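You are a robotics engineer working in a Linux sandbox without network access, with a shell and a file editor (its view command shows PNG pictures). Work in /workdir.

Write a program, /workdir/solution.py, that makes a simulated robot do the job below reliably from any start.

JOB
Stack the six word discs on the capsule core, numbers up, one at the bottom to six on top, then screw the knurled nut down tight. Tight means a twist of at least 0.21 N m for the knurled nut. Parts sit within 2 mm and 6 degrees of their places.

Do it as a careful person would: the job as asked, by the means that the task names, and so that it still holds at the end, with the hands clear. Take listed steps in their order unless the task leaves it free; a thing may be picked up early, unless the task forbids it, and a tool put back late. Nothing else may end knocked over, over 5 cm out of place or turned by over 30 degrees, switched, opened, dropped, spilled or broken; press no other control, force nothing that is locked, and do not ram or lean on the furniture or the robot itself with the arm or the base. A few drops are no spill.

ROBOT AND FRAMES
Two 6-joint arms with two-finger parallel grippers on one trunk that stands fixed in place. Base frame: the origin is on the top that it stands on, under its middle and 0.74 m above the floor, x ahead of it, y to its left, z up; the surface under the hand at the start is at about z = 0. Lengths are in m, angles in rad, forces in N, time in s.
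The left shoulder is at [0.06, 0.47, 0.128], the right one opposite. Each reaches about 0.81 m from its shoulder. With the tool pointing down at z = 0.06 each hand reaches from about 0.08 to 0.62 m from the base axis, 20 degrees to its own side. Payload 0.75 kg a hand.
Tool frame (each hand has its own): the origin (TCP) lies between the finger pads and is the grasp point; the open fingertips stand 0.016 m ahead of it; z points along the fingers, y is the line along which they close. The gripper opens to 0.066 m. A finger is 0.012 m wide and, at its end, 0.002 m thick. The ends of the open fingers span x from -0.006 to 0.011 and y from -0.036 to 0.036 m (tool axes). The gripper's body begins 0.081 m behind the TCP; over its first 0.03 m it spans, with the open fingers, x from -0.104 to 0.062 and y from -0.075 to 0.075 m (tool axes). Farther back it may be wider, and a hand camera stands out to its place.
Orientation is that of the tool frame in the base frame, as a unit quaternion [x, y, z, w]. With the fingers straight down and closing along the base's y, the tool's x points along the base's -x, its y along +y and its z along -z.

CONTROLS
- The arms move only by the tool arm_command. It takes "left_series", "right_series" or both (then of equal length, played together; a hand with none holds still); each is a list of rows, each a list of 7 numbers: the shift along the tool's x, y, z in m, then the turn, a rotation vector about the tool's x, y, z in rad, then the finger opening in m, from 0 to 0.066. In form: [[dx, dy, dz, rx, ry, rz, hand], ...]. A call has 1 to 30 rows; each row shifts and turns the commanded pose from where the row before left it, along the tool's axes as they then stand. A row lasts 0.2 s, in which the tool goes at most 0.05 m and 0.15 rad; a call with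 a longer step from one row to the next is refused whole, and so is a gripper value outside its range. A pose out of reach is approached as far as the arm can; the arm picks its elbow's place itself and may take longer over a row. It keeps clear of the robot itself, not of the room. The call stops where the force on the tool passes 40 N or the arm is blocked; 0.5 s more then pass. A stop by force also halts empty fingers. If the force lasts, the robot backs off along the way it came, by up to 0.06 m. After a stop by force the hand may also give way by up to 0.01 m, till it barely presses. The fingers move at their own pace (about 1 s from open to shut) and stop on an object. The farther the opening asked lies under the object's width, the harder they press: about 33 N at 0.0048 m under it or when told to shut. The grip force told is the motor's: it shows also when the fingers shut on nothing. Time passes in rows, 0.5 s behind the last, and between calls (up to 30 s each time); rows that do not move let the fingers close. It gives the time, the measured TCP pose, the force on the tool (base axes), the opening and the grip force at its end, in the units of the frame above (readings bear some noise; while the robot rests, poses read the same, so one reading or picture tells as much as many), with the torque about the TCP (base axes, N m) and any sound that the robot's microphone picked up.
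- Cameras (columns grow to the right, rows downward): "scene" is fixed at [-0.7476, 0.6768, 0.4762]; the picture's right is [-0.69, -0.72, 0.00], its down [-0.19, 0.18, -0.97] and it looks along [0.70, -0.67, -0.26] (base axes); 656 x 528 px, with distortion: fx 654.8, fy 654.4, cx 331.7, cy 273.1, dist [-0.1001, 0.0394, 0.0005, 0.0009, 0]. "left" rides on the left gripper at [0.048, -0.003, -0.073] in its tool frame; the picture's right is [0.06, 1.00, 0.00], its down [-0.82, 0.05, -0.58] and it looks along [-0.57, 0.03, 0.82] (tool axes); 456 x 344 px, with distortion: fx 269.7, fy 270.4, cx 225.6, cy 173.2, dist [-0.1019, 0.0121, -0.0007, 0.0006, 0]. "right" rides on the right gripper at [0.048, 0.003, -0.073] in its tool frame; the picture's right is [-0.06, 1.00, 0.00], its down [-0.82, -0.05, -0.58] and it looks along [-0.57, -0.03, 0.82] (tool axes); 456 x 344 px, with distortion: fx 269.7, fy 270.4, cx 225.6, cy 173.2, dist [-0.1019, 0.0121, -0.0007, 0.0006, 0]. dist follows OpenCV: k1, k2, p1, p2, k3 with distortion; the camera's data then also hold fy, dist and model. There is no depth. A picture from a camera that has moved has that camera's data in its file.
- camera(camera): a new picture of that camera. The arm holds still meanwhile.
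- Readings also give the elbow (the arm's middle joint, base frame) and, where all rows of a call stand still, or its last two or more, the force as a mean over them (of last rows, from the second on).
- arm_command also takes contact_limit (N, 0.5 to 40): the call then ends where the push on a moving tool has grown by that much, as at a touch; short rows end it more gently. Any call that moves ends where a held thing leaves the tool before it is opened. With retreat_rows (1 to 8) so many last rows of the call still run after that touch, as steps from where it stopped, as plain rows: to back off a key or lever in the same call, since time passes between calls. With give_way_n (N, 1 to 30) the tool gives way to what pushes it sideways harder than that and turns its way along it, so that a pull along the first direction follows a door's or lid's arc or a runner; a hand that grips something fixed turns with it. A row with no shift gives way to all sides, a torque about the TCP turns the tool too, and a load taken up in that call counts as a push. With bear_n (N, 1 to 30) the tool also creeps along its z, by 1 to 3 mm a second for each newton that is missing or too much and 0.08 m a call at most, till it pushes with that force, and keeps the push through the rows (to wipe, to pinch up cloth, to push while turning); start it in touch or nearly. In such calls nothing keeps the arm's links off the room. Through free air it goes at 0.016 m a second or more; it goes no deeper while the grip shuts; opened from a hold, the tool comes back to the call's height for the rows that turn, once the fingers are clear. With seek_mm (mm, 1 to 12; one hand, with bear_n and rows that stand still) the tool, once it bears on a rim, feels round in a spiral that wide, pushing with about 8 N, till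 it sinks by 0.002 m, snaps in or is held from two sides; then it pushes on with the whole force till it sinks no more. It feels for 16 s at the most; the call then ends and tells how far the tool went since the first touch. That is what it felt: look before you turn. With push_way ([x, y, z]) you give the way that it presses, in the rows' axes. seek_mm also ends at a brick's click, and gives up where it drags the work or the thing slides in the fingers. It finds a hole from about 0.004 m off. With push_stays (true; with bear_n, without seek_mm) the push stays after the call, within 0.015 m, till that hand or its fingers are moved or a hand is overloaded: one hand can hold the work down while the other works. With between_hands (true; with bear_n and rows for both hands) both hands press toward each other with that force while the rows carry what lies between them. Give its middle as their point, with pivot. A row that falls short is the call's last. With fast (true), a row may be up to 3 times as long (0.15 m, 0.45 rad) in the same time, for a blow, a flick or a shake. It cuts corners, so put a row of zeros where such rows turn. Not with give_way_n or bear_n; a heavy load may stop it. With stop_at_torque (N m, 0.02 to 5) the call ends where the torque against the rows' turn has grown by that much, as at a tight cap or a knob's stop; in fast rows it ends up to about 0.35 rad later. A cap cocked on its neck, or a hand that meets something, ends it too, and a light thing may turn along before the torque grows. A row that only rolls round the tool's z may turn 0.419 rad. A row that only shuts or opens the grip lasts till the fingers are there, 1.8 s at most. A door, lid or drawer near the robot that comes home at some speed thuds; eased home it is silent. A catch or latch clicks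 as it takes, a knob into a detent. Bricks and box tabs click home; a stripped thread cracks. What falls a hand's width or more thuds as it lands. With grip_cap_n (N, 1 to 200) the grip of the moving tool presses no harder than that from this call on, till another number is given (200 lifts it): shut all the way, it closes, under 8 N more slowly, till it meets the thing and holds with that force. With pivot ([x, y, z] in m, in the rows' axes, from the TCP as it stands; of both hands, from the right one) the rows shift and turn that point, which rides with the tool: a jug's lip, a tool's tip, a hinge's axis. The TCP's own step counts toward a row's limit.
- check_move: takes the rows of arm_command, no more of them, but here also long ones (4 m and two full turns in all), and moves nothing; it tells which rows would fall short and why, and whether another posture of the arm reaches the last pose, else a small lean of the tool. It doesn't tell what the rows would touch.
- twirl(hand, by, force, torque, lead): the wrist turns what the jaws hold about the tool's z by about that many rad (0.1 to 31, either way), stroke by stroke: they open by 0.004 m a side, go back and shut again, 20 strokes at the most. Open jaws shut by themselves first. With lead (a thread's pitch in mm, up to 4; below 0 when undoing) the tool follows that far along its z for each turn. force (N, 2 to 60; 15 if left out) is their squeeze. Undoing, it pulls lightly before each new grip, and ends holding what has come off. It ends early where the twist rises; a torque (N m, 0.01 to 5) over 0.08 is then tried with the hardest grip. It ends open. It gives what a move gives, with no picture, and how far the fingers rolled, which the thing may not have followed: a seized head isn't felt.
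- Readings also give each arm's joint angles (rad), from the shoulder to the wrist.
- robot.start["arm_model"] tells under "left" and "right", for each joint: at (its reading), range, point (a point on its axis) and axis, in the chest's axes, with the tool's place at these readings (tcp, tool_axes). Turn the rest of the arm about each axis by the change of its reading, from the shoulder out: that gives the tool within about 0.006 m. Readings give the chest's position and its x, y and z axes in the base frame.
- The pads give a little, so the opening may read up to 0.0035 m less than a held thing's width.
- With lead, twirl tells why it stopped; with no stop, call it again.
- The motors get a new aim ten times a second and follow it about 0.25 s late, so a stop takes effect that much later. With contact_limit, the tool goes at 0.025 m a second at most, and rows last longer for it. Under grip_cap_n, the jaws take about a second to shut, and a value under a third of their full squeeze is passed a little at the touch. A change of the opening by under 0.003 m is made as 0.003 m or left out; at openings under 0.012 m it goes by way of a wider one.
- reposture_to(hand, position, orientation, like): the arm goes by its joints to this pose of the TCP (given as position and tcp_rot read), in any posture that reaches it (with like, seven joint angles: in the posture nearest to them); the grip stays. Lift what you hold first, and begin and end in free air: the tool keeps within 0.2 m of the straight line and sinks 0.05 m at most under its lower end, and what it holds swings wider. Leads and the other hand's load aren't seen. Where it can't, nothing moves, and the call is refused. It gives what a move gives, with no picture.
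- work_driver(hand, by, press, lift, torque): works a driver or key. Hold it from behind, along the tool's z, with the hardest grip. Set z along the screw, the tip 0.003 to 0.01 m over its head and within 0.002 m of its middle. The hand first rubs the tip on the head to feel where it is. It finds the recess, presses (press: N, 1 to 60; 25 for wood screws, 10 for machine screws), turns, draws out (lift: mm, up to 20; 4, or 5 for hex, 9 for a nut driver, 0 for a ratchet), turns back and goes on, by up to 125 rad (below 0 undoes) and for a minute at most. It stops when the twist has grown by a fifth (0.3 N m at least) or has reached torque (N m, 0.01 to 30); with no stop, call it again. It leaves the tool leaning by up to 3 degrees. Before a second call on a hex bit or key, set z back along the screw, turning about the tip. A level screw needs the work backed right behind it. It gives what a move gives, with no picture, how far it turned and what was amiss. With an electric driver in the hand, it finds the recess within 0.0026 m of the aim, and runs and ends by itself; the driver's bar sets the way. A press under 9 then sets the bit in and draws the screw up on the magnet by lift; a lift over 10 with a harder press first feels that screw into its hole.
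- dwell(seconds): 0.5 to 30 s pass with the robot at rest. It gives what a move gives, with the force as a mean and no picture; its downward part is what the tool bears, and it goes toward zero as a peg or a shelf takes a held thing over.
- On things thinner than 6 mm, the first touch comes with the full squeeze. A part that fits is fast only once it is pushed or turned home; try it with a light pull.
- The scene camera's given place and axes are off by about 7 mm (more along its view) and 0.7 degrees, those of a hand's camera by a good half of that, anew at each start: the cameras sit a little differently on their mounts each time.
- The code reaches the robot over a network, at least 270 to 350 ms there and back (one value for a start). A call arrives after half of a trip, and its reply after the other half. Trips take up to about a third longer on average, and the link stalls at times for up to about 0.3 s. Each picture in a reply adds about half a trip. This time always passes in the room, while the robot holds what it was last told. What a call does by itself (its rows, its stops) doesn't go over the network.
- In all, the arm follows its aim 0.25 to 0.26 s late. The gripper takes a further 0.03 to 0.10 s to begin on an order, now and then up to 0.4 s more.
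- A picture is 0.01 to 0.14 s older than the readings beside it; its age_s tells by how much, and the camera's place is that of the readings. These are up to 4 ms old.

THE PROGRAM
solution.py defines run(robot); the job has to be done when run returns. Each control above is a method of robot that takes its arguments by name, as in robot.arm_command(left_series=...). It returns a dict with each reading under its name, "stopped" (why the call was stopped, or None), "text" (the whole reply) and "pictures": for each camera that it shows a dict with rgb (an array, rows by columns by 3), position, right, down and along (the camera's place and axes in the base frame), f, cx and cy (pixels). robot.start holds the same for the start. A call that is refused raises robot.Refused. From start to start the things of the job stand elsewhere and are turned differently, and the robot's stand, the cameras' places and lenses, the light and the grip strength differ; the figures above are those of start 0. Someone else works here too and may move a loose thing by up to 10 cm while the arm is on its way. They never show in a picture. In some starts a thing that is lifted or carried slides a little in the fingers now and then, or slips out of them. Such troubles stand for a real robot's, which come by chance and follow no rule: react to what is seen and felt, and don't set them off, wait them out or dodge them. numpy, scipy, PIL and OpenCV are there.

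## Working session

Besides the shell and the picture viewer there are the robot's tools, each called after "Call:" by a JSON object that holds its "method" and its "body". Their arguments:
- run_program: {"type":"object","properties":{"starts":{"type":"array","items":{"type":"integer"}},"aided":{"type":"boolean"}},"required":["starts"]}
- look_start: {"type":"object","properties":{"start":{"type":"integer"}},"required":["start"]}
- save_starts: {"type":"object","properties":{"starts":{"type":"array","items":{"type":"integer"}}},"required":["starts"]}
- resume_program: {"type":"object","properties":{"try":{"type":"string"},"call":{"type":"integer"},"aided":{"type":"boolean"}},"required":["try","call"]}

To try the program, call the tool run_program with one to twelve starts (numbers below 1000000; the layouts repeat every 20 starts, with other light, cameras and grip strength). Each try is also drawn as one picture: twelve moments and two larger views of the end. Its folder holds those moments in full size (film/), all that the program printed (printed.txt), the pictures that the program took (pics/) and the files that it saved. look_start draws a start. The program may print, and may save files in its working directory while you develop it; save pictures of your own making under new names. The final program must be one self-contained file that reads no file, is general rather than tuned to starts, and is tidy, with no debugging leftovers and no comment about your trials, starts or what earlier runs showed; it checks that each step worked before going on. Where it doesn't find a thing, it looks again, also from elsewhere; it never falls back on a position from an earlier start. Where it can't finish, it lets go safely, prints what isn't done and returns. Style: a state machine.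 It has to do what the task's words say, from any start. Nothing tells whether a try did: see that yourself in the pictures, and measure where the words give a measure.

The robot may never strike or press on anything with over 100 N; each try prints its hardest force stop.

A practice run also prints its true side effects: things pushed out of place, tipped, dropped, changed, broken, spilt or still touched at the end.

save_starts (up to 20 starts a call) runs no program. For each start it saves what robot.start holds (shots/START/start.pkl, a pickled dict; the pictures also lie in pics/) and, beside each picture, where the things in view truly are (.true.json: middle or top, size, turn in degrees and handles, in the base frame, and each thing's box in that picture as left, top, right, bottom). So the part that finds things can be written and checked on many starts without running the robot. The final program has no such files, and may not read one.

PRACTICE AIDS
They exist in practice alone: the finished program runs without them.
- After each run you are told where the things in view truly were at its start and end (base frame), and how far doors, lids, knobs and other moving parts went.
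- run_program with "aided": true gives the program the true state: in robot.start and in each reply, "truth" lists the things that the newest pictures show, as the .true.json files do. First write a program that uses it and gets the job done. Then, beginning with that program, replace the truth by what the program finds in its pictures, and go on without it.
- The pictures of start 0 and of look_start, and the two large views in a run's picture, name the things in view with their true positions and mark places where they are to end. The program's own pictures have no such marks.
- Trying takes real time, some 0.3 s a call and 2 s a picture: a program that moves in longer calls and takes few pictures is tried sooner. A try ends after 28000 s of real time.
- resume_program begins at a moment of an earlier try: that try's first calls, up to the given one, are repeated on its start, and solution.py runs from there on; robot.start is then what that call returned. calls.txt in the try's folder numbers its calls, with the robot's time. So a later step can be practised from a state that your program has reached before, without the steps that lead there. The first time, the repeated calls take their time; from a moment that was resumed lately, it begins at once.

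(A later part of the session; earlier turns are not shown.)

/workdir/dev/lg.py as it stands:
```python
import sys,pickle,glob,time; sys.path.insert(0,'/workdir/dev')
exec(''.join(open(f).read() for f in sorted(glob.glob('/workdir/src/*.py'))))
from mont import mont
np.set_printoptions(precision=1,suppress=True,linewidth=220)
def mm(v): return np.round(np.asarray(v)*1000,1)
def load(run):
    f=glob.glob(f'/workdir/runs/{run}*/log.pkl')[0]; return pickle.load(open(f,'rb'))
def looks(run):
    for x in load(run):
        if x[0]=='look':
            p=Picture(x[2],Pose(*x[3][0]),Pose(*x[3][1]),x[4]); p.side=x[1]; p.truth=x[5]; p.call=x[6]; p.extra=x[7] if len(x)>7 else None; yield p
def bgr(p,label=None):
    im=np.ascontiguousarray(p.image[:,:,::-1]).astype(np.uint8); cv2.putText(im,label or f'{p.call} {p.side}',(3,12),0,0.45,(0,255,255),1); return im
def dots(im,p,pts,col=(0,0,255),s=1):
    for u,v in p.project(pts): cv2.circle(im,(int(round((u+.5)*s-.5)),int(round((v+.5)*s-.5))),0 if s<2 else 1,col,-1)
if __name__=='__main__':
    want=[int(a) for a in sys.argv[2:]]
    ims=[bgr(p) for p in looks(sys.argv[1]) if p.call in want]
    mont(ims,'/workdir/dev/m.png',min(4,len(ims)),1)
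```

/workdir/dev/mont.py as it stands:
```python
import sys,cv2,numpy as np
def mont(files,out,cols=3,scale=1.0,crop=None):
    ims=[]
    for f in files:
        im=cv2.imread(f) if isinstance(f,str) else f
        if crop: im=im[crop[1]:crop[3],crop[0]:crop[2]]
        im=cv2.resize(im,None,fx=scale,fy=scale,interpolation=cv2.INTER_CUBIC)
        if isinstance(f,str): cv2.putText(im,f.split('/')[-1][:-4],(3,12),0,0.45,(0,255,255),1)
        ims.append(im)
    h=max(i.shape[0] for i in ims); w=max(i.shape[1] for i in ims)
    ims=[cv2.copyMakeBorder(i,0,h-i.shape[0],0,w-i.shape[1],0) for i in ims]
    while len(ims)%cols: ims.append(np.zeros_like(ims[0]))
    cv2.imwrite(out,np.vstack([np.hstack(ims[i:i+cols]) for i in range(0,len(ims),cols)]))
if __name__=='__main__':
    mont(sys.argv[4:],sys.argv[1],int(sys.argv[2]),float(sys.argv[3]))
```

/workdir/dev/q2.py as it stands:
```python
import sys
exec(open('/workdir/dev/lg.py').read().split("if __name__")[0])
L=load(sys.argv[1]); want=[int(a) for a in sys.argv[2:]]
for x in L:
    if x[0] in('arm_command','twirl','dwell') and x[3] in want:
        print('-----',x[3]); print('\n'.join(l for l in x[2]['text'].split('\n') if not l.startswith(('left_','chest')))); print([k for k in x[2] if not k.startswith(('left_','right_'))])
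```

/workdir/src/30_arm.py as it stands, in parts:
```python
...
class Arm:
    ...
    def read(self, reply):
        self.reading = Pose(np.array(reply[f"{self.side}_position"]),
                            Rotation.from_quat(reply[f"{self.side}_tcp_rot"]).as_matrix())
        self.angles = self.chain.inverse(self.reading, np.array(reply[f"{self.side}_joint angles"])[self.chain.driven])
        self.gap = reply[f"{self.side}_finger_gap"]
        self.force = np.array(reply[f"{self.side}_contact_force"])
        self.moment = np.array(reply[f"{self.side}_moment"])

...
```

Call:
{"method": "run_program", "body": {"starts": [0,5,13,18], "aided": true}}

```text
start 0: the program ran to its end; ended at 505 s after 333 calls; force stops 0; side effects: none; picture: runs/018_start0/film.png
truly, at the start (base frame, m): word disc middle [0.131, 0.087, 0.019], turned -76.0 degrees; word disc middle [0.189, 0.025, 0.019], turned -94.0 degrees; word disc middle [0.134, 0.147, 0.019], turned -85.0 degrees; word disc middle [0.194, 0.145, 0.019], turned -112.0 degrees; word disc middle [0.129, 0.027, 0.019], turned -67.0 degrees; word disc middle [0.191, 0.085, 0.019], turned -103.0 degrees; knurled nut middle [0.052, -0.247, 0.007], turned 82.0 degrees; capsule leaflet middle [0.381, -0.201, 0.133], turned -85.0 degrees; capsule core middle [0.185, -0.15, 0.028], turned -90.0 degrees; disc stand middle [0.161, 0.086, 0.01], turned -92.0 degrees
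truly, at the end (base frame, m): word disc middle [0.185, -0.15, 0.023], turned -80.0 degrees; word disc middle [0.185, -0.149, 0.026], turned -94.0 degrees; word disc middle [0.185, -0.15, 0.029], turned -84.0 degrees; word disc middle [0.185, -0.149, 0.032], turned -110.0 degrees; word disc middle [0.185, -0.149, 0.035], turned -68.0 degrees; word disc middle [0.185, -0.149, 0.038], turned -108.0 degrees; knurled nut middle [0.052, -0.247, 0.007], turned 82.0 degrees; capsule leaflet middle [0.398, -0.203, 0.133], turned -87.0 degrees; capsule core middle [0.185, -0.15, 0.028], turned -90.0 degrees; boxed capsule kit middle [0.473, -0.617, 0.066], turned -89.0 degrees; disc stand middle [0.162, 0.086, 0.01], turned -92.0 degrees; boxed capsule kit middle [0.477, -0.62, 0.022], turned -90.0 degrees

   [308] note 3[356 -76 -25]
   [309] r -> [179.2 -73.1 170. ] err [ 0.2 -0.1 -0.6] [-0.4 -0.1 -0.1] F [-1.4 -7.  -3. ] gap 66.1
   [310] note 7[ 183 -109  -14]
   [310] arm right lean 0.00 target [ 182.6 -109.3  -14.3]
== PICK part 7 [310] t 464.9 cpu 39
   [311] r -> [ 182.6 -107.8   75. ] err [1.1 0.2 0.2] [ 0.3 -0.1  0.4] F [0.  0.  2.1] gap 47.9
   [312] note 
PICK, the knurled nut: it does not show where it was seen before
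== RECOVER part 7 [312] t 468.4 cpu 40
   [313] grip 66 gap 66.1 force 0.2 at [ 184.  -108.    74.7]
== INSPECT part 7 [313] t 470.5 cpu 40
   [314] r -> [ 180.5 -173.2  110. ] err [ 0.  -0.   0.3] [-0.1 -0.2 -0.3] F [1.8 6.8 0.6] gap 66.1
   [315] holder s0.80 v1.00 [ 180.7 -143.6    0.6] ax [-0.1 -0.1] tilt [-0.8  0.8  0. ]
   [315] nut s0.94 v1.00 marks 0.232 in holder None  disc [ 185 -149   38] y-108 t0 | nut [  52 -247    7] y82 t0 | core [ 185 -150   28] y-90 t0
   [315] note 
   [315] inspected s0.42 v1.00 top [-22.7 -37.   21.9] 0.02710249088704586
== FIND_PART part 7 [315] t 472.6 cpu 40
   [316] r -> [ 183.7 -142.6  170. ] err [ 0.  -1.3 -0.3] [-0.4  0.   0. ] F [-2.1 -5.8 -2.8] gap 66.1
   [317] note 7[ 182 -177   -8]
   [318] r -> [183.7 -72.6 170. ] err [-0.3  0.8 -0.9] [-0.3 -0.   0. ] F [-2.3 -7.7 -2.9] gap 66.1
   [319] note 7[ 182 -111  -16]
   [320] r -> [ 182.3 -211.6  170. ] err [2.5 0.5 1.3] [ 0.7 -0.5  0.2] F [2.4 4.8 2.4] gap 66.1
   [321] note 
   [322] r -> [ 182.3 -141.6  170. ] err [-1.7 -1.7 -0.8] [-0.4  0.   0.2] F [-1.3 -4.7 -2.1] gap 66.1
   [323] note 
   [324] r -> [ 160.  -283.1  170. ] err [-0.2  1.4  0.4] [ 0.2 -0.2  0. ] F [1.4 4.6 1.2] gap 66.1
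   [325] note 7[  51 -248   19]
   [326] r -> [ 160.  -213.1  170. ] err [ 1.3 -0.4 -1.4] [ 0.1  0.  -0.1] F [-1.9 -4.5 -1.4] gap 66.1
   [327] note 7[  57 -246   30] 7[100  26  -1]
   [327] arm right lean 0.00 target [  57.1 -246.2   30.1]
== PICK part 7 [327] t 491.6 cpu 44
   [328] r -> [  57.1 -244.7   75. ] err [0.7 2.1 1.7] [ 0.  -0.2  0.2] F [-0.2  0.9  3.4] gap 47.9
   [329] note 7[  46 -240   14]
   [329] recognised [  45.8 -240.    14.2] ax [0. 0.]
   [330] r -> [  45.8 -238.5   36.2] err [ 0.5 -0.1 -0.7] [-0.1 -0.1 -0.1] F [0.  0.8 2.8] gap 47.9
PICK, the knurled nut: it does not show under the fingers
== FINISH part 7 [331] t 498.8 cpu 45
   [332] grip 66 gap 66.1 force 0.0 at [  46.2 -239.6   34.9]
   [333] r -> [ 240. -380.  220.] err [-4.2  0.8 -1.5] [0.8 0.9 0. ] F [-2.7 -1.1 -4.2] gap 66.1
Not done: screwing the knurled nut down tight

start 5: the program ran to its end; ended at 507 s after 310 calls; force stops 0; side effects: none; picture: runs/018_start5/film.png
truly, at the start (base frame, m): word disc middle [0.208, -0.022, 0.019], turned -44.0 degrees; word disc middle [0.29, -0.045, 0.019], turned -62.0 degrees; word disc middle [0.179, 0.03, 0.019], turned -53.0 degrees; word disc middle [0.231, 0.06, 0.019], turned -80.0 degrees; word disc middle [0.238, -0.074, 0.019], turned -35.0 degrees; word disc middle [0.26, 0.008, 0.019], turned -71.0 degrees; knurled nut middle [0.372, -0.236, 0.007], turned 162.0 degrees; disc stand middle [0.234, -0.007, 0.01], turned -60.0 degrees; capsule core middle [0.285, -0.15, 0.028], turned -90.0 degrees; capsule leaflet middle [0.525, -0.24, 0.133], turned -97.0 degrees
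truly, at the end (base frame, m): word disc middle [0.284, -0.148, 0.046], turned -35.0 degrees; word disc middle [0.29, -0.045, 0.019], turned -62.0 degrees; word disc middle [0.178, 0.03, 0.019], turned -53.0 degrees; word disc middle [0.231, 0.06, 0.019], turned -80.0 degrees; word disc middle [0.238, -0.074, 0.019], turned -35.0 degrees; word disc middle [0.26, 0.007, 0.019], turned -71.0 degrees; knurled nut middle [0.372, -0.236, 0.007], turned 162.0 degrees; capsule core middle [0.285, -0.15, 0.028], turned -90.0 degrees; capsule leaflet middle [0.525, -0.24, 0.133], turned -97.0 degrees; boxed capsule kit middle [0.573, -0.617, 0.066], turned -89.0 degrees; disc stand middle [0.234, -0.007, 0.01], turned -60.0 degrees
[258   8  24] 2[286 -43  22] 3[179  30  26] 4[230  57  26] 7[ 281 -110  -19]
   [284] r -> [198.3 -50.6 170. ] err [-0.9 -1.1 -1. ] [ 0.3  0.2 -0.2] F [-2.1 -7.1 -2.9] gap 65.9
   [285] note 5[230 -73  20] 6[255   9  16] 3[174  31  22] 2[282 -44  20] 4[226  63  15]
   [286] r -> [198.3  19.4 170. ] err [ 0.5 -0.6  0.6] [-0.5 -0.1  0.3] F [ -3.5 -11.5  -4.5] gap 65.9
   [287] note 6[253   9  19] 3[173  32  21] 4[225  62  16]
   [288] r -> [220. -30. 200.] err [1.7 2.7 0.4] [ 0.6 -0.2 -0.2] F [ 4.4 11.5  2.4] gap 65.9
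   [289] note 6[253   8  23] 3[174  32  23] 2[282 -43  21] 4[225  58  26]
   [290] r -> [ 220. -120.  200.] err [-1.7 -2.7 -1.8] [ 0.3  0.2 -0. ] F [3.9 6.7 1. ] gap 65.9
   [291] note 5[232 -72  23] 6[255   4  27] 2[285 -41  15] 3[174  38  15] 4[228  66  15]
   [292] r -> [ 220. -210.  200.] err [1.  0.4 1.1] [ 0.1  0.3 -0.2] F [2.5 5.  2.5] gap 65.9
   [293] note 2[289 -36  14] 7[ 363 -234   16] 4[230  55  29] 6[259  18  14]
   [294] r -> [ 220. -300.  200.] err [-1.2  1.6  0. ] [ 0.   0.4 -0. ] F [4.2 3.6 0.9] gap 65.9
   [295] note 5[239 -58  15] 2[294 -28  14] 7[ 370 -232   12]
   [296] r -> [ 220. -390.  200.] err [-0.2  1.3 -0.8] [ 0.3  0.3 -0. ] F [3.8 2.4 2.4] gap 65.9
   [297] note 
   [298] r -> [ 240. -380.  220.] err [-0.7 -0.2 -0.3] [-0.1 -0.1  0.6] F [-3.  -0.8 -4.6] gap 65.9
   [299] l -> [220.  30. 200.] err [-8.1 -2.4 -0.2] [ 0.4 -0.6 -0.2] F [-2.8  9.3 -3.6] gap 65.9
   [300] note 6[258   4  27] 3[178  26  26] 5[236 -75  29] 2[288 -46  28] 4[229  55  24]
   [301] l -> [220. 120. 200.] err [-0.5 -4.9  1.2] [-0.8 -0.2  0.2] F [ 3.5 -7.8  1.9] gap 65.9
   [302] note 6[260   8  29] 3[180  29  28] 4[231  57  26] 5[238 -72  29]
   [303] l -> [220. 210. 200.] err [0.  0.2 0.5] [-0.6  0.4 -0. ] F [ 2.5 -5.9  2.1] gap 65.9
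   [304] note 6[261  11  29] 4[232  62  29] 3[177   6  -1] 2[290 -41  29] 5[240 -87  15]
   [305] l -> [220. 300. 200.] err [-1.1  2.   0.1] [0.3 0.2 0.3] F [ 3.3 -4.   1.8] gap 65.9
   [306] note 4[233  66  28] 3[177 -18 -15]
   [307] l -> [220. 390. 200.] err [-0.3  1.  -0.4] [ 0.2  0.1 -0.2] F [ 4.9 -2.6  1.9] gap 65.9
   [308] note 
FIND_PART, disc 1: it is nowhere to be seen
== FINISH part 1 [308] t 503.9 cpu 69
   [309] grip 66 gap 65.9 force 0.1 at [219.4 391.2 199.3]
   [310] l -> [240. 380. 220.] err [ 0.6  1.6 -0.6] [ 0.1  0.2 -0.3] F [-3.2  1.2 -4. ] gap 65.9
Not done: stacking disc 1, stacking disc 2, stacking disc 3, stacking disc 4, stacking disc 5, stacking disc 6, screwing the knurled nut down tight

start 13: the program ran to its end; ended at 320 s after 212 calls; force stops 0; side effects: none; picture: runs/018_start13/film.png
truly, at the start (base frame, m): word disc middle [0.144, 0.131, 0.019], turned -72.0 degrees; word disc middle [0.206, 0.073, 0.019], turned -90.0 degrees; word disc middle [0.142, 0.191, 0.019], turned -81.0 degrees; word disc middle [0.202, 0.193, 0.019], turned -108.0 degrees; word disc middle [0.146, 0.071, 0.019], turned -63.0 degrees; word disc middle [0.204, 0.133, 0.019], turned -99.0 degrees; knurled nut middle [0.173, -0.083, 0.007], turned -179.0 degrees; capsule core middle [0.285, 0.05, 0.028], turned -90.0 degrees; capsule leaflet middle [0.476, -0.021, 0.133], turned -87.0 degrees; disc stand middle [0.174, 0.132, 0.01], turned -88.0 degrees
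truly, at the end (base frame, m): word disc middle [0.285, 0.05, 0.023], turned -73.0 degrees; word disc middle [0.285, 0.05, 0.026], turned -91.0 degrees; word disc middle [0.285, 0.05, 0.029], turned -81.0 degrees; word disc middle [0.285, 0.051, 0.032], turned -107.0 degrees; word disc middle [0.285, 0.05, 0.035], turned -64.0 degrees; word disc middle [0.285, 0.05, 0.038], turned -103.0 degrees; knurled nut middle [0.285, 0.05, 0.054], turned 35.0 degrees; capsule core middle [0.285, 0.05, 0.028], turned -91.0 degrees; disc stand middle [0.174, 0.132, 0.01], turned -88.0 degrees; capsule leaflet middle [0.476, -0.021, 0.133], turned -87.0 degrees; boxed capsule kit middle [0.573, -0.417, 0.066], turned -89.0 degrees; boxed capsule kit middle [0.577, -0.42, 0.022], turned -90.0 degrees; boxed capsule kit middle [0.582, -0.543, 0.022], turned -88.0 degrees
     e [-0.1  2.2 -0. ] F [  3.3 -13.1   8. ]
   !![202] arm_command: None {'time': 308.6, 'left hand out of reach, approached as far as the arm can': 'row 9 (row 9: joint 6 at its end (1 is at the shoulder); short by 0.0 m and 0.105 rad)'}
   [202] roll q7 -3.048 lead 0.000 at [287.3  53.8  65.8] F [ 1.8 -9.6  6.4] M [-1. 13. 10.]
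== TIGHTEN part 7 [202] t 308.6 cpu 18
   [203] grip 66 gap 66.1 force 0.1 at [287.1  54.1  65.9]
   [203] settle True miss [-0.2  0.3  0.1] F [-1.8  2.6 -0.8]
   !![204] arm_command: None {'time': 311.5, 'left hand out of reach, approached as far as the arm can': 'row 1 (row 1: joint 6 at its end (1 is at the shoulder); short by 0.015 m and 0.332 rad)'}
   [204] roll q7 -3.055 lead 0.000 at [287.5  56.2  67.1] F [-4.   6.2 -1.4] M [-17.  -2.   2.]
TIGHTEN, the knurled nut: a pose was out of reach
== RECOVER part 7 [204] t 311.5 cpu 18
   [205] grip 66 gap 66.1 force 0.1 at [287.6  56.1  67.2]
== INSPECT part 7 [205] t 312.5 cpu 18
INSPECT, the knurled nut: the left arm cannot take a pose on its way
== RECOVER part 7 [205] t 312.5 cpu 18
   [206] grip 66 gap 66.1 force 0.1 at [287.6  56.   67.3]
== INSPECT part 7 [206] t 313.5 cpu 18
INSPECT, the knurled nut: the left arm cannot take a pose on its way
== RECOVER part 7 [206] t 313.5 cpu 18
   [207] grip 66 gap 66.1 force 0.1 at [287.6  55.9  67.3]
== INSPECT part 7 [207] t 314.6 cpu 18
INSPECT, the knurled nut: the left arm cannot take a pose on its way
== RECOVER part 7 [207] t 314.6 cpu 18
   [208] grip 66 gap 66.1 force 0.1 at [287.7  55.8  67.4]
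== INSPECT part 7 [208] t 315.6 cpu 18
INSPECT, the knurled nut: the left arm cannot take a pose on its way
== RECOVER part 7 [208] t 315.6 cpu 18
   [209] grip 66 gap 66.1 force 0.0 at [287.7  55.7  67.4]
== INSPECT part 7 [209] t 316.7 cpu 18
INSPECT, the knurled nut: the left arm cannot take a pose on its way
== RECOVER part 7 [209] t 316.7 cpu 18
   [210] grip 66 gap 66.1 force 0.1 at [287.7  55.5  67.2]
== INSPECT part 7 [210] t 317.7 cpu 18
INSPECT, the knurled nut: the left arm cannot take a pose on its way
== RECOVER part 7 [210] t 317.7 cpu 18
   [211] grip 66 gap 66.1 force 0.0 at [287.7  55.4  67.2]
== INSPECT part 7 [211] t 318.8 cpu 18
INSPECT, the knurled nut: the left arm cannot take a pose on its way
== FINISH part 7 [211] t 318.8 cpu 18
   [212] grip 66 gap 66.1 force 0.0 at [287.7  55.4  67.2]
The hand could not be drawn clear: the left arm cannot take a pose on its way
Not done: screwing the knurled nut down tight

start 18: the program ran to its end; ended at 552 s after 324 calls; force stops 0; side effects: none; picture: runs/018_start18/film.png
truly, at the start (base frame, m): word disc middle [0.221, 0.053, 0.019], turned -93.0 degrees; word disc middle [0.258, -0.023, 0.019], turned -111.0 degrees; word disc middle [0.24, 0.11, 0.019], turned -102.0 degrees; word disc middle [0.297, 0.09, 0.019], turned -129.0 degrees; word disc middle [0.202, -0.004, 0.019], turned -84.0 degrees; word disc middle [0.278, 0.034, 0.019], turned -120.0 degrees; knurled nut middle [0.222, -0.153, 0.007], turned -108.0 degrees; disc stand middle [0.249, 0.043, 0.01], turned -109.0 degrees; capsule core middle [0.335, -0.15, 0.028], turned -90.0 degrees; capsule leaflet middle [0.571, -0.2, 0.133], turned -102.0 degrees
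truly, at the end (base frame, m): word disc middle [0.335, -0.15, 0.024], turned -107.0 degrees; word disc middle [0.335, -0.15, 0.026], turned -113.0 degrees; word disc middle [0.335, -0.15, 0.029], turned -105.0 degrees; word disc middle [0.335, -0.15, 0.032], turned -135.0 degrees; word disc middle [0.335, -0.15, 0.035], turned -87.0 degrees; word disc middle [0.335, -0.15, 0.038], turned -123.0 degrees; knurled nut middle [0.335, -0.15, 0.047], turned -52.0 degrees; capsule core middle [0.335, -0.15, 0.028], turned -92.0 degrees; capsule leaflet middle [0.571, -0.2, 0.133], turned -102.0 degrees; disc stand middle [0.249, 0.043, 0.01], turned -109.0 degrees
147.3   57.8] F [1.6 1.1 0.4] M [ 8. -8. 30.]
   [298] roll q7 -2.545 lead 0.062 at [ 331.8 -147.2   57.9] F [ 1.5  0.8 -0.4] M [13. -7. 35.]
   [299] roll q7 -2.503 lead 0.060 at [ 331.2 -147.2   58.1] F [1.  0.4 0.2] M [ 7.  1. 35.]
   [300] roll q7 -2.469 lead 0.066 at [ 330.9 -147.2   58.1] F [ 2.7  2.9 -0.2] M [-11.  -4.  35.]
   [300] twists [30.]
== TIGHTEN part 7 [300] t 516.8 cpu 19
   [301] grip 66 gap 66.0 force 0.1 at [ 330.9 -147.2   58.2]
   [301] settle True miss [0.  0.  0.1] F [ 1.4  2.6 -1.3]
   [302] roll q7 -2.694 lead 0.017 at [ 331.1 -147.7   58.3] F [ 0.8  1.5 -1.5] M [-6.  0. -3.]
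   [303] holder s0.83 v0.81 [ 335.  -146.6    2. ] ax [-0.4  1.2]
   [303] nut s0.92 v1.00 marks 0.061 in holder [-0.5  0.9 54.4]  disc [ 335 -150   38] y-122 t0 | nut [ 335 -150   47] y-47 t0 | core [ 335 -150   28] y-91 t0
   [311] settle False miss [ 0.  -0.6  0.8] F [-3.9 -4.5 -1.8]
   [311] settle True miss [ 0.  -0.6  0.8] F [-3.9 -4.5 -1.8]
   [312] grip 0 gap 26.5 force 33.4 at [ 334.2 -145.9   64. ]
   [313] roll q7 -2.673 lead 0.037 at [ 334.3 -146.1   64. ] F [-3.2 -4.5  0.5] M [ 18. -10.  10.]
   [314] roll q7 -2.660 lead 0.064 at [ 334.2 -146.1   64. ] F [-2.6 -3.9 -0.2] M [21. -9. 33.]
   [315] roll q7 -2.620 lead 0.064 at [ 334.2 -146.    64. ] F [-2.9 -4.8  0.9] M [13.  1. 39.]
   [316] roll q7 -2.591 lead 0.075 at [ 334.4 -145.9   64. ] F [-1.7 -3.1  0. ] M [-10.  -2.  45.]
   [317] roll q7 -2.551 lead 0.075 at [ 334.7 -145.9   64. ] F [-1.  -2.3  0.9] M [-9. -2. 47.]
   [318] grip 66 gap 65.6 force 0.0 at [ 334.4 -145.4   64.1]
   [318] twists [30. 39.]
== INSPECT part 7 [318] t 539.3 cpu 20
   [319] r -> [ 335.  -176.6  110. ] err [ 0.4 -0.2 -2.5] [ 0.1  0.3 -0.2] F [ 5.6  5.3 -1.4] gap 65.6
   [321] r -> [ 335.  -146.6  140. ] err [-0.6 -0.4  0.1] [-0.3 -0.3  0.2] F [-5.2 -4.9 -1.7] gap 65.6
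   [322] holder s0.96 v0.97 [ 335.6 -148.9    1.6] ax [-0.3  1.6] tilt [-0.1  0.3 -0. ]
   [322] holder s0.94 v0.66 [ 335.  -145.1    1.5] ax [ 0. -0.]
   [322] nut s0.97 v1.00 marks 0.052 in holder [-0.4 -1.  56. ]  disc [ 335 -150   38] y-123 t0 | nut [ 335 -150   47] y-52 t0 | core [ 335 -150   28] y-92 t0
   [322] inspected s0.97 v1.00 top [-0.4 -1.  56. ] 0.05234586447477341
== FINISH part 7 [322] t 546.5 cpu 20
   [323] grip 66 gap 65.6 force 0.1 at [ 334.6 -146.8  140.2]
   [324] r -> [ 240. -380.  220.] err [ 5.3 -1.7 -1.7] [ 0.5 -0.4  0.3] F [4.4 2.8 1.8] gap 65.6
Done: six discs are stacked and the nut has taken a twist of about 0.39 N m.
```

```bash
cd /workdir && cut -c1-230 runs/018_start5/printed.txt | head -90
```

```text
== PREPARE part 1 [0] t None cpu 0
   [3] l -> [240.   21.3 220. ] err [-0.3 -1.3 -2.4] [ 0.2  0.  -0.2] F [  5.6 -13.    5.5] gap 65.9
   [4] l -> [240. 380. 220.] err [-0.3  4.1 -3.1] [-0.2 -0.2  0.6] F [ 4.  -3.5  2.1] gap 65.9
   [5] r -> [ 240.  -300.7  310.2] err [ 0.3 -0.2 -0.9] [-0.1 -0.  -0.2] F [3.3 3.4 3.6] gap 65.9
   [6] r -> [ 240. -380.  220.] err [ 0.7 -1.8 -0.3] [-0.  -0.3  0. ] F [3.3 2.5 3.7] gap 65.9
== FIND_CORE part 1 [6] t 12.4 cpu 0
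   [7] left mount [ 46.5  -0.9 -73.4] n1
   [8] right mount [ 46.3   1.1 -73.3] n1
   [8] note 
   [8] note 
== FIND_PART part 1 [8] t 12.4 cpu 2
   [9] r -> [220. -30. 200.] err [-3.   1.1 -3.6] [-1.3 -0.5  0.2] F [ -3.6 -10.6  -3.6] gap 65.9
   [10] right mount [ 46.3   1.1 -73.3] n2
   [10] note 6[251  15  16] 1[199 -15  23] 3[170  37  24] 2[280 -37  15] 4[222  63  27] 5[227 -66  20]
   [11] r -> [198.7 -50.  170. ] err [1.  0.3 0.7] [0.4 0.2 0.2] F [ 3.3 10.1  1.5] gap 65.9
   [12] right mount [ 46.3   1.1 -73.3] n3
   [12] note 5[228 -68  17] 1[199 -16  23] 3[171  36  24] 6[251  11  22] 2[280 -39  16] 4[223  63  23]
   [13] r -> [198.7  20.  170. ] err [ 0.2 -1.  -0.7] [-0.3  0.2  0.3] F [ -2.2 -11.   -3.7] gap 65.9
   [14] note 6[250  13  16] 3[170  36  22] 4[221  64  22] 1[198 -16  19]
   [15] r -> [ 286.  -163.2  110. ] err [1.6 0.4 2.5] [ 0.5 -0.6  0.2] F [4.4 6.3 0.2] gap 65.9
   [16] holder s0.91 v1.00 [ 279.6 -142.6   -0.1] ax [ 0.7 -1.6] tilt [-1.6 -0.7  0. ]
   [16] note 5[237 -71  22] 1[209 -18  22] 2[289 -42  21] 6[262   9  23] 7[ 422 -146   49]
   [16] arm right lean 0.00 target [198.3 -15.6  19.2]
== PICK part 1 [16] t 28.6 cpu 5
   [17] r -> [198.3 -13.1  79.5] err [-2.3 -0.5 -3. ] [-0.4  0.3 -0.5] F [0.3 0.  2.9] gap 48.0
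   [18] note 1[203 -21  19] 3[175  32  18] 2[284 -46  16] 4[228  59  18]
   [18] recognised [203.2 -21.   18.6] ax [0. 0.]
   [19] r -> [203.2 -18.5  40.6] err [2.  0.5 1. ] [ 0.4 -0.   0.2] F [0.2 1.6 2.7] gap 48.0
   [20] target s1.00 v1.00 [205.  -20.6  18.6] ax [0.6 0.2] tool [ 2.7  0.2 23. ] ax [-0.6 -0.6]
   [21] r -> [205.  -18.1  28.1] err [-0.3  0.6 -0.6] [-0.2  0.1  0.2] F [1.9 1.9 3. ] gap 48.0
   [21] settle True miss [-0.3  0.6 -0.6] F [1.9 1.9 3. ]
   [22] target s1.00 v1.00 [205.7 -20.8  18.3] ax [0.6 0.5] tool [ 3.3 -1.   9.2] ax [-0.3 -0.5]
   [24] settle True miss [-1.1  0.2 -1. ] F [0.7 0.8 1.9]
   [25] grip 0 gap 28.3 force 20.6 at [204.4 -19.2  25.6]
   [26] held s1.00 v0.72 [ 1.8 -0.1  7.5] ax [ 0.3 -0.2]
== ALIGN part 1 [26] t 42.2 cpu 5
   [27] r -> [ 281.  -174.    82.8] err [-0.4  0.1  2.8] [0.3 0.2 0.2] F [1.  2.3 1. ] gap 28.3
   [28] held s0.93 v0.72 [ 1.4 -0.   8.2] ax [0.9 0.2]
   [28] holder s0.92 v0.47 [ 282.6 -146.8    0.2] ax [0.3 0.6]
   [29] r -> [ 283.1 -144.2   70.7] err [0.1 0.6 1. ] [ 0.  -0.5 -0.2] F [0.8 0.3 3.1] gap 28.3
   [30] held s0.80 v0.71 [ 2.8 -0.   6.9] ax [ 2.1 -0. ]
   [30] holder s0.87 v0.56 [ 281.4 -146.4   -0.9] ax [ 0.  -0.1]
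== THREAD_DISC part 1 [30] t 49.0 cpu 5
   [30]     e [ 1.8 -0.  14.8] F [0.8 0.3 3.1]
   [31]     e [ 0.6  0.4 11.9] F [1.4 0.2 3.1]
   [32]     e [ 0.1  0.1 10. ] F [1.7 0.8 3.2]
   [33]     e [-0.2 -0.3  7.5] F [0.2 0.  2.8]
   [34]     e [ 0.1 -0.2  5.8] F [0.6 0.7 2.7]
   [35]     e [0.2 0.5 3.6] F [1.1 0.5 2.5]
   [36]     e [-0.3  0.1  1.9] F [1.3 1.1 2.9]
   [37]     e [-0.1  0.1  0.9] F [0.6 0.7 6. ]
   [38] seek [[0.0007, -0.0002, -0.0085]] F [1.1 1.6 8.6]
   [38]     e [ 0.7 -0.4 -7.6] F [1.1 1.6 8.6]
   [38]     e [ 0.7 -0.4 -7.6] F [1.1 1.6 8.6]
THREAD_DISC, disc 1: it does not show between the fingers
== RECOVER part 1 [40] t 75.0 cpu 6
   [41] grip 66 gap 65.9 force 0.1 at [ 282.8 -145.    33.9]
== INSPECT part 1 [41] t 77.2 cpu 6
   [42] r -> [ 281.4 -176.4  110. ] err [-0.5 -0.9  0.7] [-0.1  0.3 -0. ] F [ 3.6  6.2 -1.4] gap 65.9
   [43] holder s0.89 v1.00 [ 282.8 -144.3   -0.1] ax [-0.  -0.8] tilt [-1.8 -1.  -0. ]
   [43] note 5[239 -71  22] 2[291 -50  28]
   [43] inspected s0.91 v1.00 top [-20.2 203.7 -13.6] 0.21452511847019196
== FIND_PART part 1 [43] t 79.4 cpu 7
   [44] r -> [ 260.  -177.9  170. ] err [-2.9 -0.9  1. ] [-0.3  0.3 -0. ] F [ 0.8  0.5 -4.9] gap 65.9
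   [45] note 5[236 -72  24] 6[260   4  27] 2[289 -37  14] 3[181  29  27] 4[233  55  28]
   [46] r -> [ 260.  -107.9  170. ] err [-0.3 -1.3 -2. ] [ 0.1  0.2 -0. ] F [-1.9 -3.7 -2. ] gap 65.9
   [47] note 5[234 -72  22] 6[258   8  23] 2[286 -43  22] 3[179  30  26] 4[230  57  26]
   [48] r -> [198.3 -50.6 170. ] err [1.3 1.1 1.3] [-0.1 -0.1  0.3] F [-2.6 -8.  -3.2] gap 65.9
   [49] note 5[230 -73  20] 6[254   7  22] 3[174  30  22] 2[282 -45  20] 4[225  58  22]
   [50] r -> [198.3  19.4 170. ] err [ 0.2 -0.9 -1.8] [-0.1 -0.2  0. ] F [ -3.3 -11.5  -3.8] gap 65.9
   [51] note 6[253   8  17] 3[172  31  21] 4[224  60  20]
   [52] r -> [220. -30. 200.] err [ 2.3 -1.2  2.5] [ 0.2 -0.6 -0.3] F [ 3.8 10.3  2.1] gap 65.9
   [53] note 6[253   8  23] 3[173  31  23] 2[282 -43  21] 4[225  64  15]
   [54] r -> [ 220. -120.  200.] err [-0.4  1.   1.5] [0.6 0.2 0.2] F [3.1 7.7 1.6] gap 65.9
   [55] note 5[232 -72  24] 6[255   5  28] 2[283 -46  27] 3[174  38  15] 4[227  55  29]
   [56] r -> [ 220. -210.  200.] err [-0.7  0.1  0. ] [ 0.3  0.3 -0.2] F [3.9 6.4 1.9] gap 65.9
   [57] note 5[234 -75  28] 2[289 -36  14] 7[ 359 -235   24] 3[171  77 -16] 6[258   3  29] 4[231  72  14]
   [58] r -> [ 220. -300.  200.] err [ 2.4  0.6 -0.5] [-0.5 -0.1  0.2] F [3.5 3.3 0.8] gap 65.9
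   [59] note 5[238 -74  29] 2[294 -27  14]
   [60] r -> [ 220. -390.  200.] err [-0.5  0.1  0. ] [ 0.4  0.2 -0. ] F [2.7 1.6 2.7] gap 65.9
   [61] note 
   [62] r -> [ 240. -380.  220.] err [-2.1 -1.1 -0.8] [-0.4  0.2 -0.3] F [-3.3 -0.5 -4.4] gap 65.9
   [63] l -> [220.  30. 200.] err [-6.4 -1.4  0. ] [ 0.5 -0.6 -0.4] F [-3.   9.8 -3.2] gap 65.9
   [64] left mount [ 46.5  -0.9 -73.4] n1
   [64] note 6[259   5  27] 3[178  26  25] 5[237 -75  29] 2[288 -46  28] 4[230  55  24]
   [65] l -> [220. 120. 200.] err [-1.  -3.2  1.5] [-0.6  0.3 -0.1] F [ 3.6 -7.8  3. ] gap 65.9
   [66] left mount [ 46.5  -0.9 -73.4] n2
   [66] note 6[260   8  29] 3[180  29  28] 4[231  57  26] 5[238 -72  29] 2[289 -44  29]
   [67] l -> [220. 210. 200.] err [ 1.1  2.5 -1. ] [0.1 0.2 0.1] F [ 4.3 -5.9  2.1] gap 65.9
   [68] left mount [ 46.5  -0.9 -73.4] n3
```

```bash
cd /workdir && cut -c1-230 runs/018_start13/printed.txt | grep -n "FIND_PART part 7" | head -1; cut -c1-230 runs/018_start13/printed.txt | awk '/FIND_PART part 7/{f=1} f' | head -60; python dev/q2.py 018_start13 201 202 | cut -c1-400
```

```text
286:== FIND_PART part 7 [181] t 263.4 cpu 17
== FIND_PART part 7 [181] t 263.4 cpu 17
   [181] arm left lean 0.00 target [174.1 -87.8  10. ]
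== PICK part 7 [181] t 263.4 cpu 17
   [182] l -> [174.1 -89.3  75. ] err [-0.7 -0.9 13.4] [-0.9 -0.7  0.3] F [ 1.7 -6.1  2.9] gap 47.9
   [183] note 7[175 -85  14]
   [183] recognised [174.6 -85.1  14.5] ax [0. 0.]
   [184] l -> [174.6 -86.6  36.5] err [  0.3   1.3 -13.1] [1.2 0.4 0.6] F [ 0.4 -1.5  3.2] gap 47.9
   [185] target s0.88 v1.00 [174.9 -83.1  14.7] ax [0. 0.] tool [2.  0.1 8.7] ax [ 1.2 -0.4]
   [186] l -> [174.9 -84.6  19.7] err [ 0.1  0.8 -1.5] [-0.   0.2  0.6] F [  3.8 -17.   -0.8] gap 47.9
   [187] settle True miss [ 0.1  0.8 -1.3] F [ 2.2 -8.6 -2. ]
   [188] target s0.88 v1.00 [174.8 -82.5  14.8] ax [0. 0.] tool [ 1.3 -0.1  3.6] ax [-0.  -0.2]
   [188] settle True miss [ 0.2  0.2 -1.4] F [ 2.2 -8.6 -2. ]
   [189] grip 0 gap 26.9 force 32.9 at [175.  -83.8  18.6]
   [190] held s0.92 v0.69 [1.4 0.1 3.5] ax [-0.1 -0.3]
== ALIGN part 7 [190] t 275.6 cpu 18
   [191] l -> [286.3  48.   91.3] err [ 1.7  1.7 -0.2] [-0.  -0.2 -0. ] F [ 5.1 -9.9 -1.4] gap 26.9
   [192] held s0.98 v0.69 [ 1.2 -0.1  3.7] ax [-0.1 -0.3]
   [192] holder s0.87 v0.58 [286.8  49.2   0.4] ax [0.1 1.3]
   [193] l -> [287.   50.1  77.1] err [-2.9 -1.3  1.5] [-0.1  0.4  0.2] F [-0.1 -0.1  1.6] gap 26.9
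   [194] held s0.96 v0.69 [ 1.6 -0.1  3.6] ax [-0.1 -0.3]
   [194] holder s0.85 v0.53 [286.7  51.5   0.5] ax [0. 0.]
== SEAT_NUT part 7 [194] t 281.7 cpu 18
   [194]     e [-2.9 -1.2 12.5] F [-0.1 -0.1  1.6]
   [195]     e [-0.2 -0.6 10.8] F [-0.8 -1.   2.9]
   [196]     e [-0.1 -0.8  8.1] F [-1.  -1.1  3. ]
   [197]     e [0.3 0.9 5.2] F [ 0.6 -1.8  2.6]
   [198]     e [0.4 1.  4.5] F [ 0.2 -1.   1.7]
   [199]     e [0.6 0.7 1.2] F [0.  1.2 1.6]
   [200]     e [0.2 0.3 0.2] F [-1.4  1.1  5.1]
   [201] seek [[-0.0002, 0.0021, -0.0001]] F [  3.3 -13.1   8. ]
   [201]     e [-0.1  2.2 -0. ] F [  3.3 -13.1   8. ]
   !![202] arm_command: None {'time': 308.6, 'left hand out of reach, approached as far as the arm can': 'row 9 (row 9: joint 6 at its end (1 is at the shoulder); short by 0.0 m and 0.105 rad)'}
   [202] roll q7 -3.048 lead 0.000 at [287.3  53.8  65.8] F [ 1.8 -9.6  6.4] M [-1. 13. 10.]
== TIGHTEN part 7 [202] t 308.6 cpu 18
   [203] grip 66 gap 66.1 force 0.1 at [287.1  54.1  65.9]
   [203] settle True miss [-0.2  0.3  0.1] F [-1.8  2.6 -0.8]
   !![204] arm_command: None {'time': 311.5, 'left hand out of reach, approached as far as the arm can': 'row 1 (row 1: joint 6 at its end (1 is at the shoulder); short by 0.015 m and 0.332 rad)'}
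   [204] roll q7 -3.055 lead 0.000 at [287.5  56.2  67.1] F [-4.   6.2 -1.4] M [-17.  -2.   2.]
TIGHTEN, the knurled nut: a pose was out of reach
== RECOVER part 7 [204] t 311.5 cpu 18
   [205] grip 66 gap 66.1 force 0.1 at [287.6  56.1  67.2]
== INSPECT part 7 [205] t 312.5 cpu 18
INSPECT, the knurled nut: the left arm cannot take a pose on its way
== RECOVER part 7 [205] t 312.5 cpu 18
   [206] grip 66 gap 66.1 force 0.1 at [287.6  56.   67.3]
== INSPECT part 7 [206] t 313.5 cpu 18
INSPECT, the knurled nut: the left arm cannot take a pose on its way
== RECOVER part 7 [206] t 313.5 cpu 18
   [207] grip 66 gap 66.1 force 0.1 at [287.6  55.9  67.3]
== INSPECT part 7 [207] t 314.6 cpu 18
INSPECT, the knurled nut: the left arm cannot take a pose on its way
== RECOVER part 7 [207] t 314.6 cpu 18
   [208] grip 66 gap 66.1 force 0.1 at [287.7  55.8  67.4]
== INSPECT part 7 [208] t 315.6 cpu 18
INSPECT, the knurled nut: the left arm cannot take a pose on its way
== RECOVER part 7 [208] t 315.6 cpu 18
   [209] grip 66 gap 66.1 force 0.0 at [287.7  55.7  67.4]
== INSPECT part 7 [209] t 316.7 cpu 18
INSPECT, the knurled nut: the left arm cannot take a pose on its way
== RECOVER part 7 [209] t 316.7 cpu 18
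----- 201
time: 306.0
right_position: [0.2389, -0.3794, 0.2237]
right_tcp_rot: [0.707, -0.707, 0.003, -0.007]
right_contact_force: [-0.5, -0.1, 0.4]
right_mean force: [0.03, 0.08, 0.0]
right_moment: [-0.01, 0.01, 0.03]
right_finger_gap: 0.0661
right_grasp_force: 0.0
right_joint angles: [0.471, -0.538, 0.0, 2.084, -0.003, 1.581, -1.101]
right_elbow: [-0.0311, -0.516, 0.416]
left joints allow a turn about the tool's z of: [2.443, -3.491]
the left tool went since the first touch: [-0.0002, 0.0021, -0.0001]
['stopped', 'text', 'time', "left joints allow a turn about the tool's z of", 'the left tool went since the first touch', 'chest position', 'chest axes', 'truth', 'pictures']
----- 202
time: 308.6
left hand out of reach, approached as far as the arm can: row 9 (row 9: joint 6 at its end (1 is at the shoulder); short by 0.0 m and 0.105 rad)
right_position: [0.2389, -0.3794, 0.2237]
right_tcp_rot: [0.707, -0.707, 0.003, -0.007]
right_contact_force: [-0.6, 0.3, -0.4]
right_moment: [0.0, 0.01, -0.01]
right_finger_gap: 0.0661
right_grasp_force: 0.0
right_joint angles: [0.471, -0.538, 0.0, 2.084, -0.003, 1.581, -1.101]
right_elbow: [-0.0311, -0.516, 0.416]
left joints allow a turn about the tool's z of: [0.0, -6.109]
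['stopped', 'text', 'time', 'left hand out of reach, approached as far as the arm can', "left joints allow a turn about the tool's z of", 'chest position', 'chest axes', 'truth', 'pictures']
```

```bash
cd /workdir && cut -c1-230 runs/018_start0/printed.txt | head -70; grep -n "!!\|: " runs/018_start0/printed.txt | cut -c1-250; python - <<'E'
exec(open('/workdir/dev/lg.py').read().split("if __name__")[0])
last=None
for x in load('018_start0'):
    if x[0]=='look' and x[5]:
        for t in x[5]:
            if t['name']=='capsule leaflet' and (t['centre'],t['yaw'])!=last: last=(t['centre'],t['yaw']); print(x[6],last)
E
```

```text
== PREPARE part 1 [0] t None cpu 0
   [3] l -> [240.   91.7 220.4] err [-0.3 -1.2 -3.3] [-0.  -0.1 -0.1] F [ 3.6 -9.1  3.3] gap 66.1
   [4] l -> [240. 380. 220.] err [0.5 3.1 0.2] [0.1 0.1 0.3] F [ 4.5 -2.7  2.4] gap 66.1
   [5] r -> [ 240.  -190.4  254.9] err [ 0.2  0.7 -0.3] [-0.3 -0.  -0.1] F [3.4 6.4 3. ] gap 66.1
   [6] r -> [ 240. -380.  220.] err [-1.2 -2.  -1.4] [0.4 0.1 0.2] F [3.2 2.1 3.2] gap 66.1
== FIND_CORE part 1 [6] t 13.0 cpu 0
   [7] left mount [ 43.8  -5.9 -69.4] n1
   [8] right mount [ 50.5   0.5 -73.6] n1
   [8] note 3[126 149  45] 4[184 144  45]
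   [8] note 
== FIND_PART part 1 [8] t 13.0 cpu 2
   [9] r -> [220. -30. 200.] err [-3.   1.5 -3.6] [-1.1 -0.4 -0.2] F [-3.3 -8.4 -4. ] gap 66.1
   [10] right mount [ 50.5   0.5 -73.6] n1
   [10] note 6[185  86  29] 2[185  30  24] 4[185 145  29] 3[115 170   0] 1[127  87  28]
   [11] r -> [ 240. -380.  220.] err [-2.4 -0.1  0. ] [ 0.7 -0.1  0.1] F [3.8 1.9 2.6] gap 66.1
   [12] l -> [160.   51.7 170. ] err [-3.8 -0.3 -0.6] [ 0.6 -0.9 -0.2] F [-1.7  7.  -2.5] gap 66.1
   [13] left mount [ 43.8  -5.9 -69.4] n2
   [13] note 6[117  24  32] 2[176  18  25] 6[180  78  23] 1[121  82  28]
   [14] l -> [160.  121.7 170. ] err [-0.3 -1.8 -0.6] [-0.2  0.4 -0. ] F [ 2.  -8.1  2. ] gap 66.1
   [15] left mount [ 43.8  -5.9 -69.4] n3
   [15] note 1[119  82  27] 6[178  78  26] 5[116  25  34] 2[174  21  32] 4[182 137  23] 3[123 141  27]
   [16] l -> [240. 380. 220.] err [-2.   2.2 -0.4] [-0.5 -0.   0.2] F [ 4.4 -2.2  1.9] gap 66.1
   [17] r -> [ 180.1 -175.9  110. ] err [ 0.   1.  -2.1] [-0.1 -0.6  0.2] F [-1.3 -5.4 -1.7] gap 66.1
   [18] right mount [ 50.5   0.5 -73.5] n2
   [18] holder s0.93 v1.00 [ 181.5 -142.4    0.7] ax [-0.3 -0.7] tilt [-0.7  0.3  0. ]
   [18] note 
   [18] arm right lean 0.00 target [119.   81.7  26.9]
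== PICK part 1 [18] t 39.9 cpu 5
   [19] r -> [119.   84.2  79.5] err [ 1.  -0.9 -2.2] [-0.5  0.2 -0.2] F [ 0.3 -0.6  2.6] gap 47.9
   [20] note 1[126  92  22] 3[126 151  22] 6[184  92  22]
   [20] recognised [125.5  91.6  21.7] ax [ 0.  -0.1]
   [21] r -> [125.5  94.1  43.7] err [0.9 0.8 1. ] [-0.   0.2 -0.6] F [0.  2.8 2.6] gap 47.9
   [22] target s1.00 v1.00 [125.9  91.7  20.6] ax [-0.2 -0.6] tool [ 3.2  0.4 24.1] ax [0.6 0.3]
   [23] r -> [125.9  94.2  30.1] err [-0.5 -0.2 -0.9] [-0.2  0.2 -0.6] F [-0.5  0.2  2. ] gap 47.9
   [23] settle True miss [-0.5 -0.2 -0.9] F [-0.5  0.2  2. ]
   [24] target s0.99 v1.00 [125.7  91.6  20.5] ax [-0.2 -0.2] tool [ 2.4 -0.4  8.7] ax [0.3 0.4]
   [24] settle True miss [-0.3 -0.1 -0.8] F [-0.5  0.2  2. ]
   [25] grip 0 gap 28.0 force 32.9 at [125.3  94.4  27.7]
   [26] held s0.99 v0.71 [ 2.6 -0.   7.1] ax [0.  0.5]
== ALIGN part 1 [26] t 52.6 cpu 5
   [27] r -> [ 181.1 -171.1   83.4] err [-2.8 -1.8  0.5] [0.4 0.1 0.2] F [0.2 3.3 1.1] gap 28.0
   [28] held s0.76 v0.70 [ 3.5 -0.   7.1] ax [3.8 1. ]
   [28] holder s0.91 v0.44 [ 181.  -143.5   -0.1] ax [ 0.1 -0.2]
   [29] r -> [ 181.3 -139.9   68.7] err [1.4 0.7 2.3] [ 0.3 -0.5  0.4] F [0.5 0.1 2.7] gap 28.0
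   [30] held s0.84 v0.73 [ 1.5 -0.   9.3] ax [1.8 1.2]
   [30] holder s0.88 v0.64 [ 182.  -143.9   -0.1] ax [ 0. -0.]
== THREAD_DISC part 1 [30] t 60.8 cpu 6
   [30]     e [ 0.7  2.5 10.9] F [0.5 0.1 2.7]
   [31]     e [-0.4  0.3  7.8] F [0.8 1.4 2.9]
   [32]     e [-0.1  0.3  6.8] F [-0.2  0.7  2.9]
   [33]     e [-0.6 -1.   4.5] F [-0.3  1.9  1.7]
   [34]     e [-0.4 -1.1  1.7] F [-0.9 -1.3  2.1]
   [35]     e [ 0.  -0.2 -1.2] F [-0.3 -2.1  1.6]
   [36]     e [ 0.3  0.2 -2.6] F [0.1 0.1 2.6]
   [37]     e [ 0.3  0.9 -3.4] F [ 0.1 -0.1  4.1]
   [38]     e [ 0.6  1.4 -5. ] F [0.1 1.3 2.7]
   [38]     e [ 0.6  1.4 -5. ] F [0.1 1.3 2.7]
   [40] held s0.83 v0.71 [2.3 0.  7.7] ax [0.9 0.7]
   [40] holder s0.87 v0.78 [ 181.6 -144.    -0. ] ax [-0.  -0.1]
   [40]     e [  0.6   0.6 -19.9] F [-1.1 -0.1  3. ]
   [41] grip 66 gap 66.1 force 0.0 at [ 182.7 -140.8   38.1]
== INSPECT part 1 [41] t 73.8 cpu 6
   [42] r -> [ 181.6 -174.   110. ] err [-1.1  2.4  1.4] [ 0.2  0.5 -0. ] F [1.8 6.1 0.2] gap 66.1
   [43] right mount [ 50.5   0.6 -73.5] n3
   [43] holder s0.90 v1.00 [ 181.9 -143.9    0.5] ax [-0.1 -0. ] tilt [-0.9  0.3 -0. ]
   [43] inspected s0.89 v1.00 top [ 0.  -1.8 28.3] 0.24528038501739502
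== FIND_PART part 2 [43] t 76.0 cpu 6
   [43] arm right lean 0.00 target [173.9  21.2  31.6]
== PICK part 2 [43] t 76.0 cpu 6
   [44] r -> [173.9  23.7  79.5] err [ 2.4 -0.8 -3.2] [-0.2 -0.1  0.2] F [0.1 3.  2.5] gap 47.9
150:INSPECT, disc 3: it hangs high on the core
156:INSPECT, disc 3: it hangs high on the core
162:INSPECT, disc 3: it hangs high on the core
233:ALIGN, disc 5: it hangs askew in the fingers
251:   !![177] arm_command: stopped in row 2 (right hand): it sank and bears again, or is held from two sides; the commanded pose is now the measured one {'time': 254.8, 'the right tool went since the first touch': [0.0013, -0.0003, -0.0133]}
284:ALIGN, disc 6: it hangs askew in the fingers
293:ALIGN, disc 6: it hangs askew in the fingers
302:ALIGN, disc 6: it hangs askew in the fingers
342:   !![229] arm_command: stopped in row 2 (right hand): it sank and bears again, or is held from two sides; the commanded pose is now the measured one {'time': 338.9, 'the right tool went since the first touch': [-0.0012, -0.0006, -0.0115]}
363:PICK, the knurled nut: it does not show where it was seen before
395:PICK, the knurled nut: it does not show under the fingers
409:PICK, the knurled nut: it does not show under the fingers
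423:PICK, the knurled nut: it does not show under the fingers
437:PICK, the knurled nut: it does not show under the fingers
449:PICK, the knurled nut: it does not show where it was seen before
469:PICK, the knurled nut: it does not show where it was seen before
497:PICK, the knurled nut: it does not show under the fingers
501:Not done: screwing the knurled nut down tight
7 ([0.381, -0.201, 0.133], -85.0)
208 ([0.398, -0.203, 0.133], -87.0)
```

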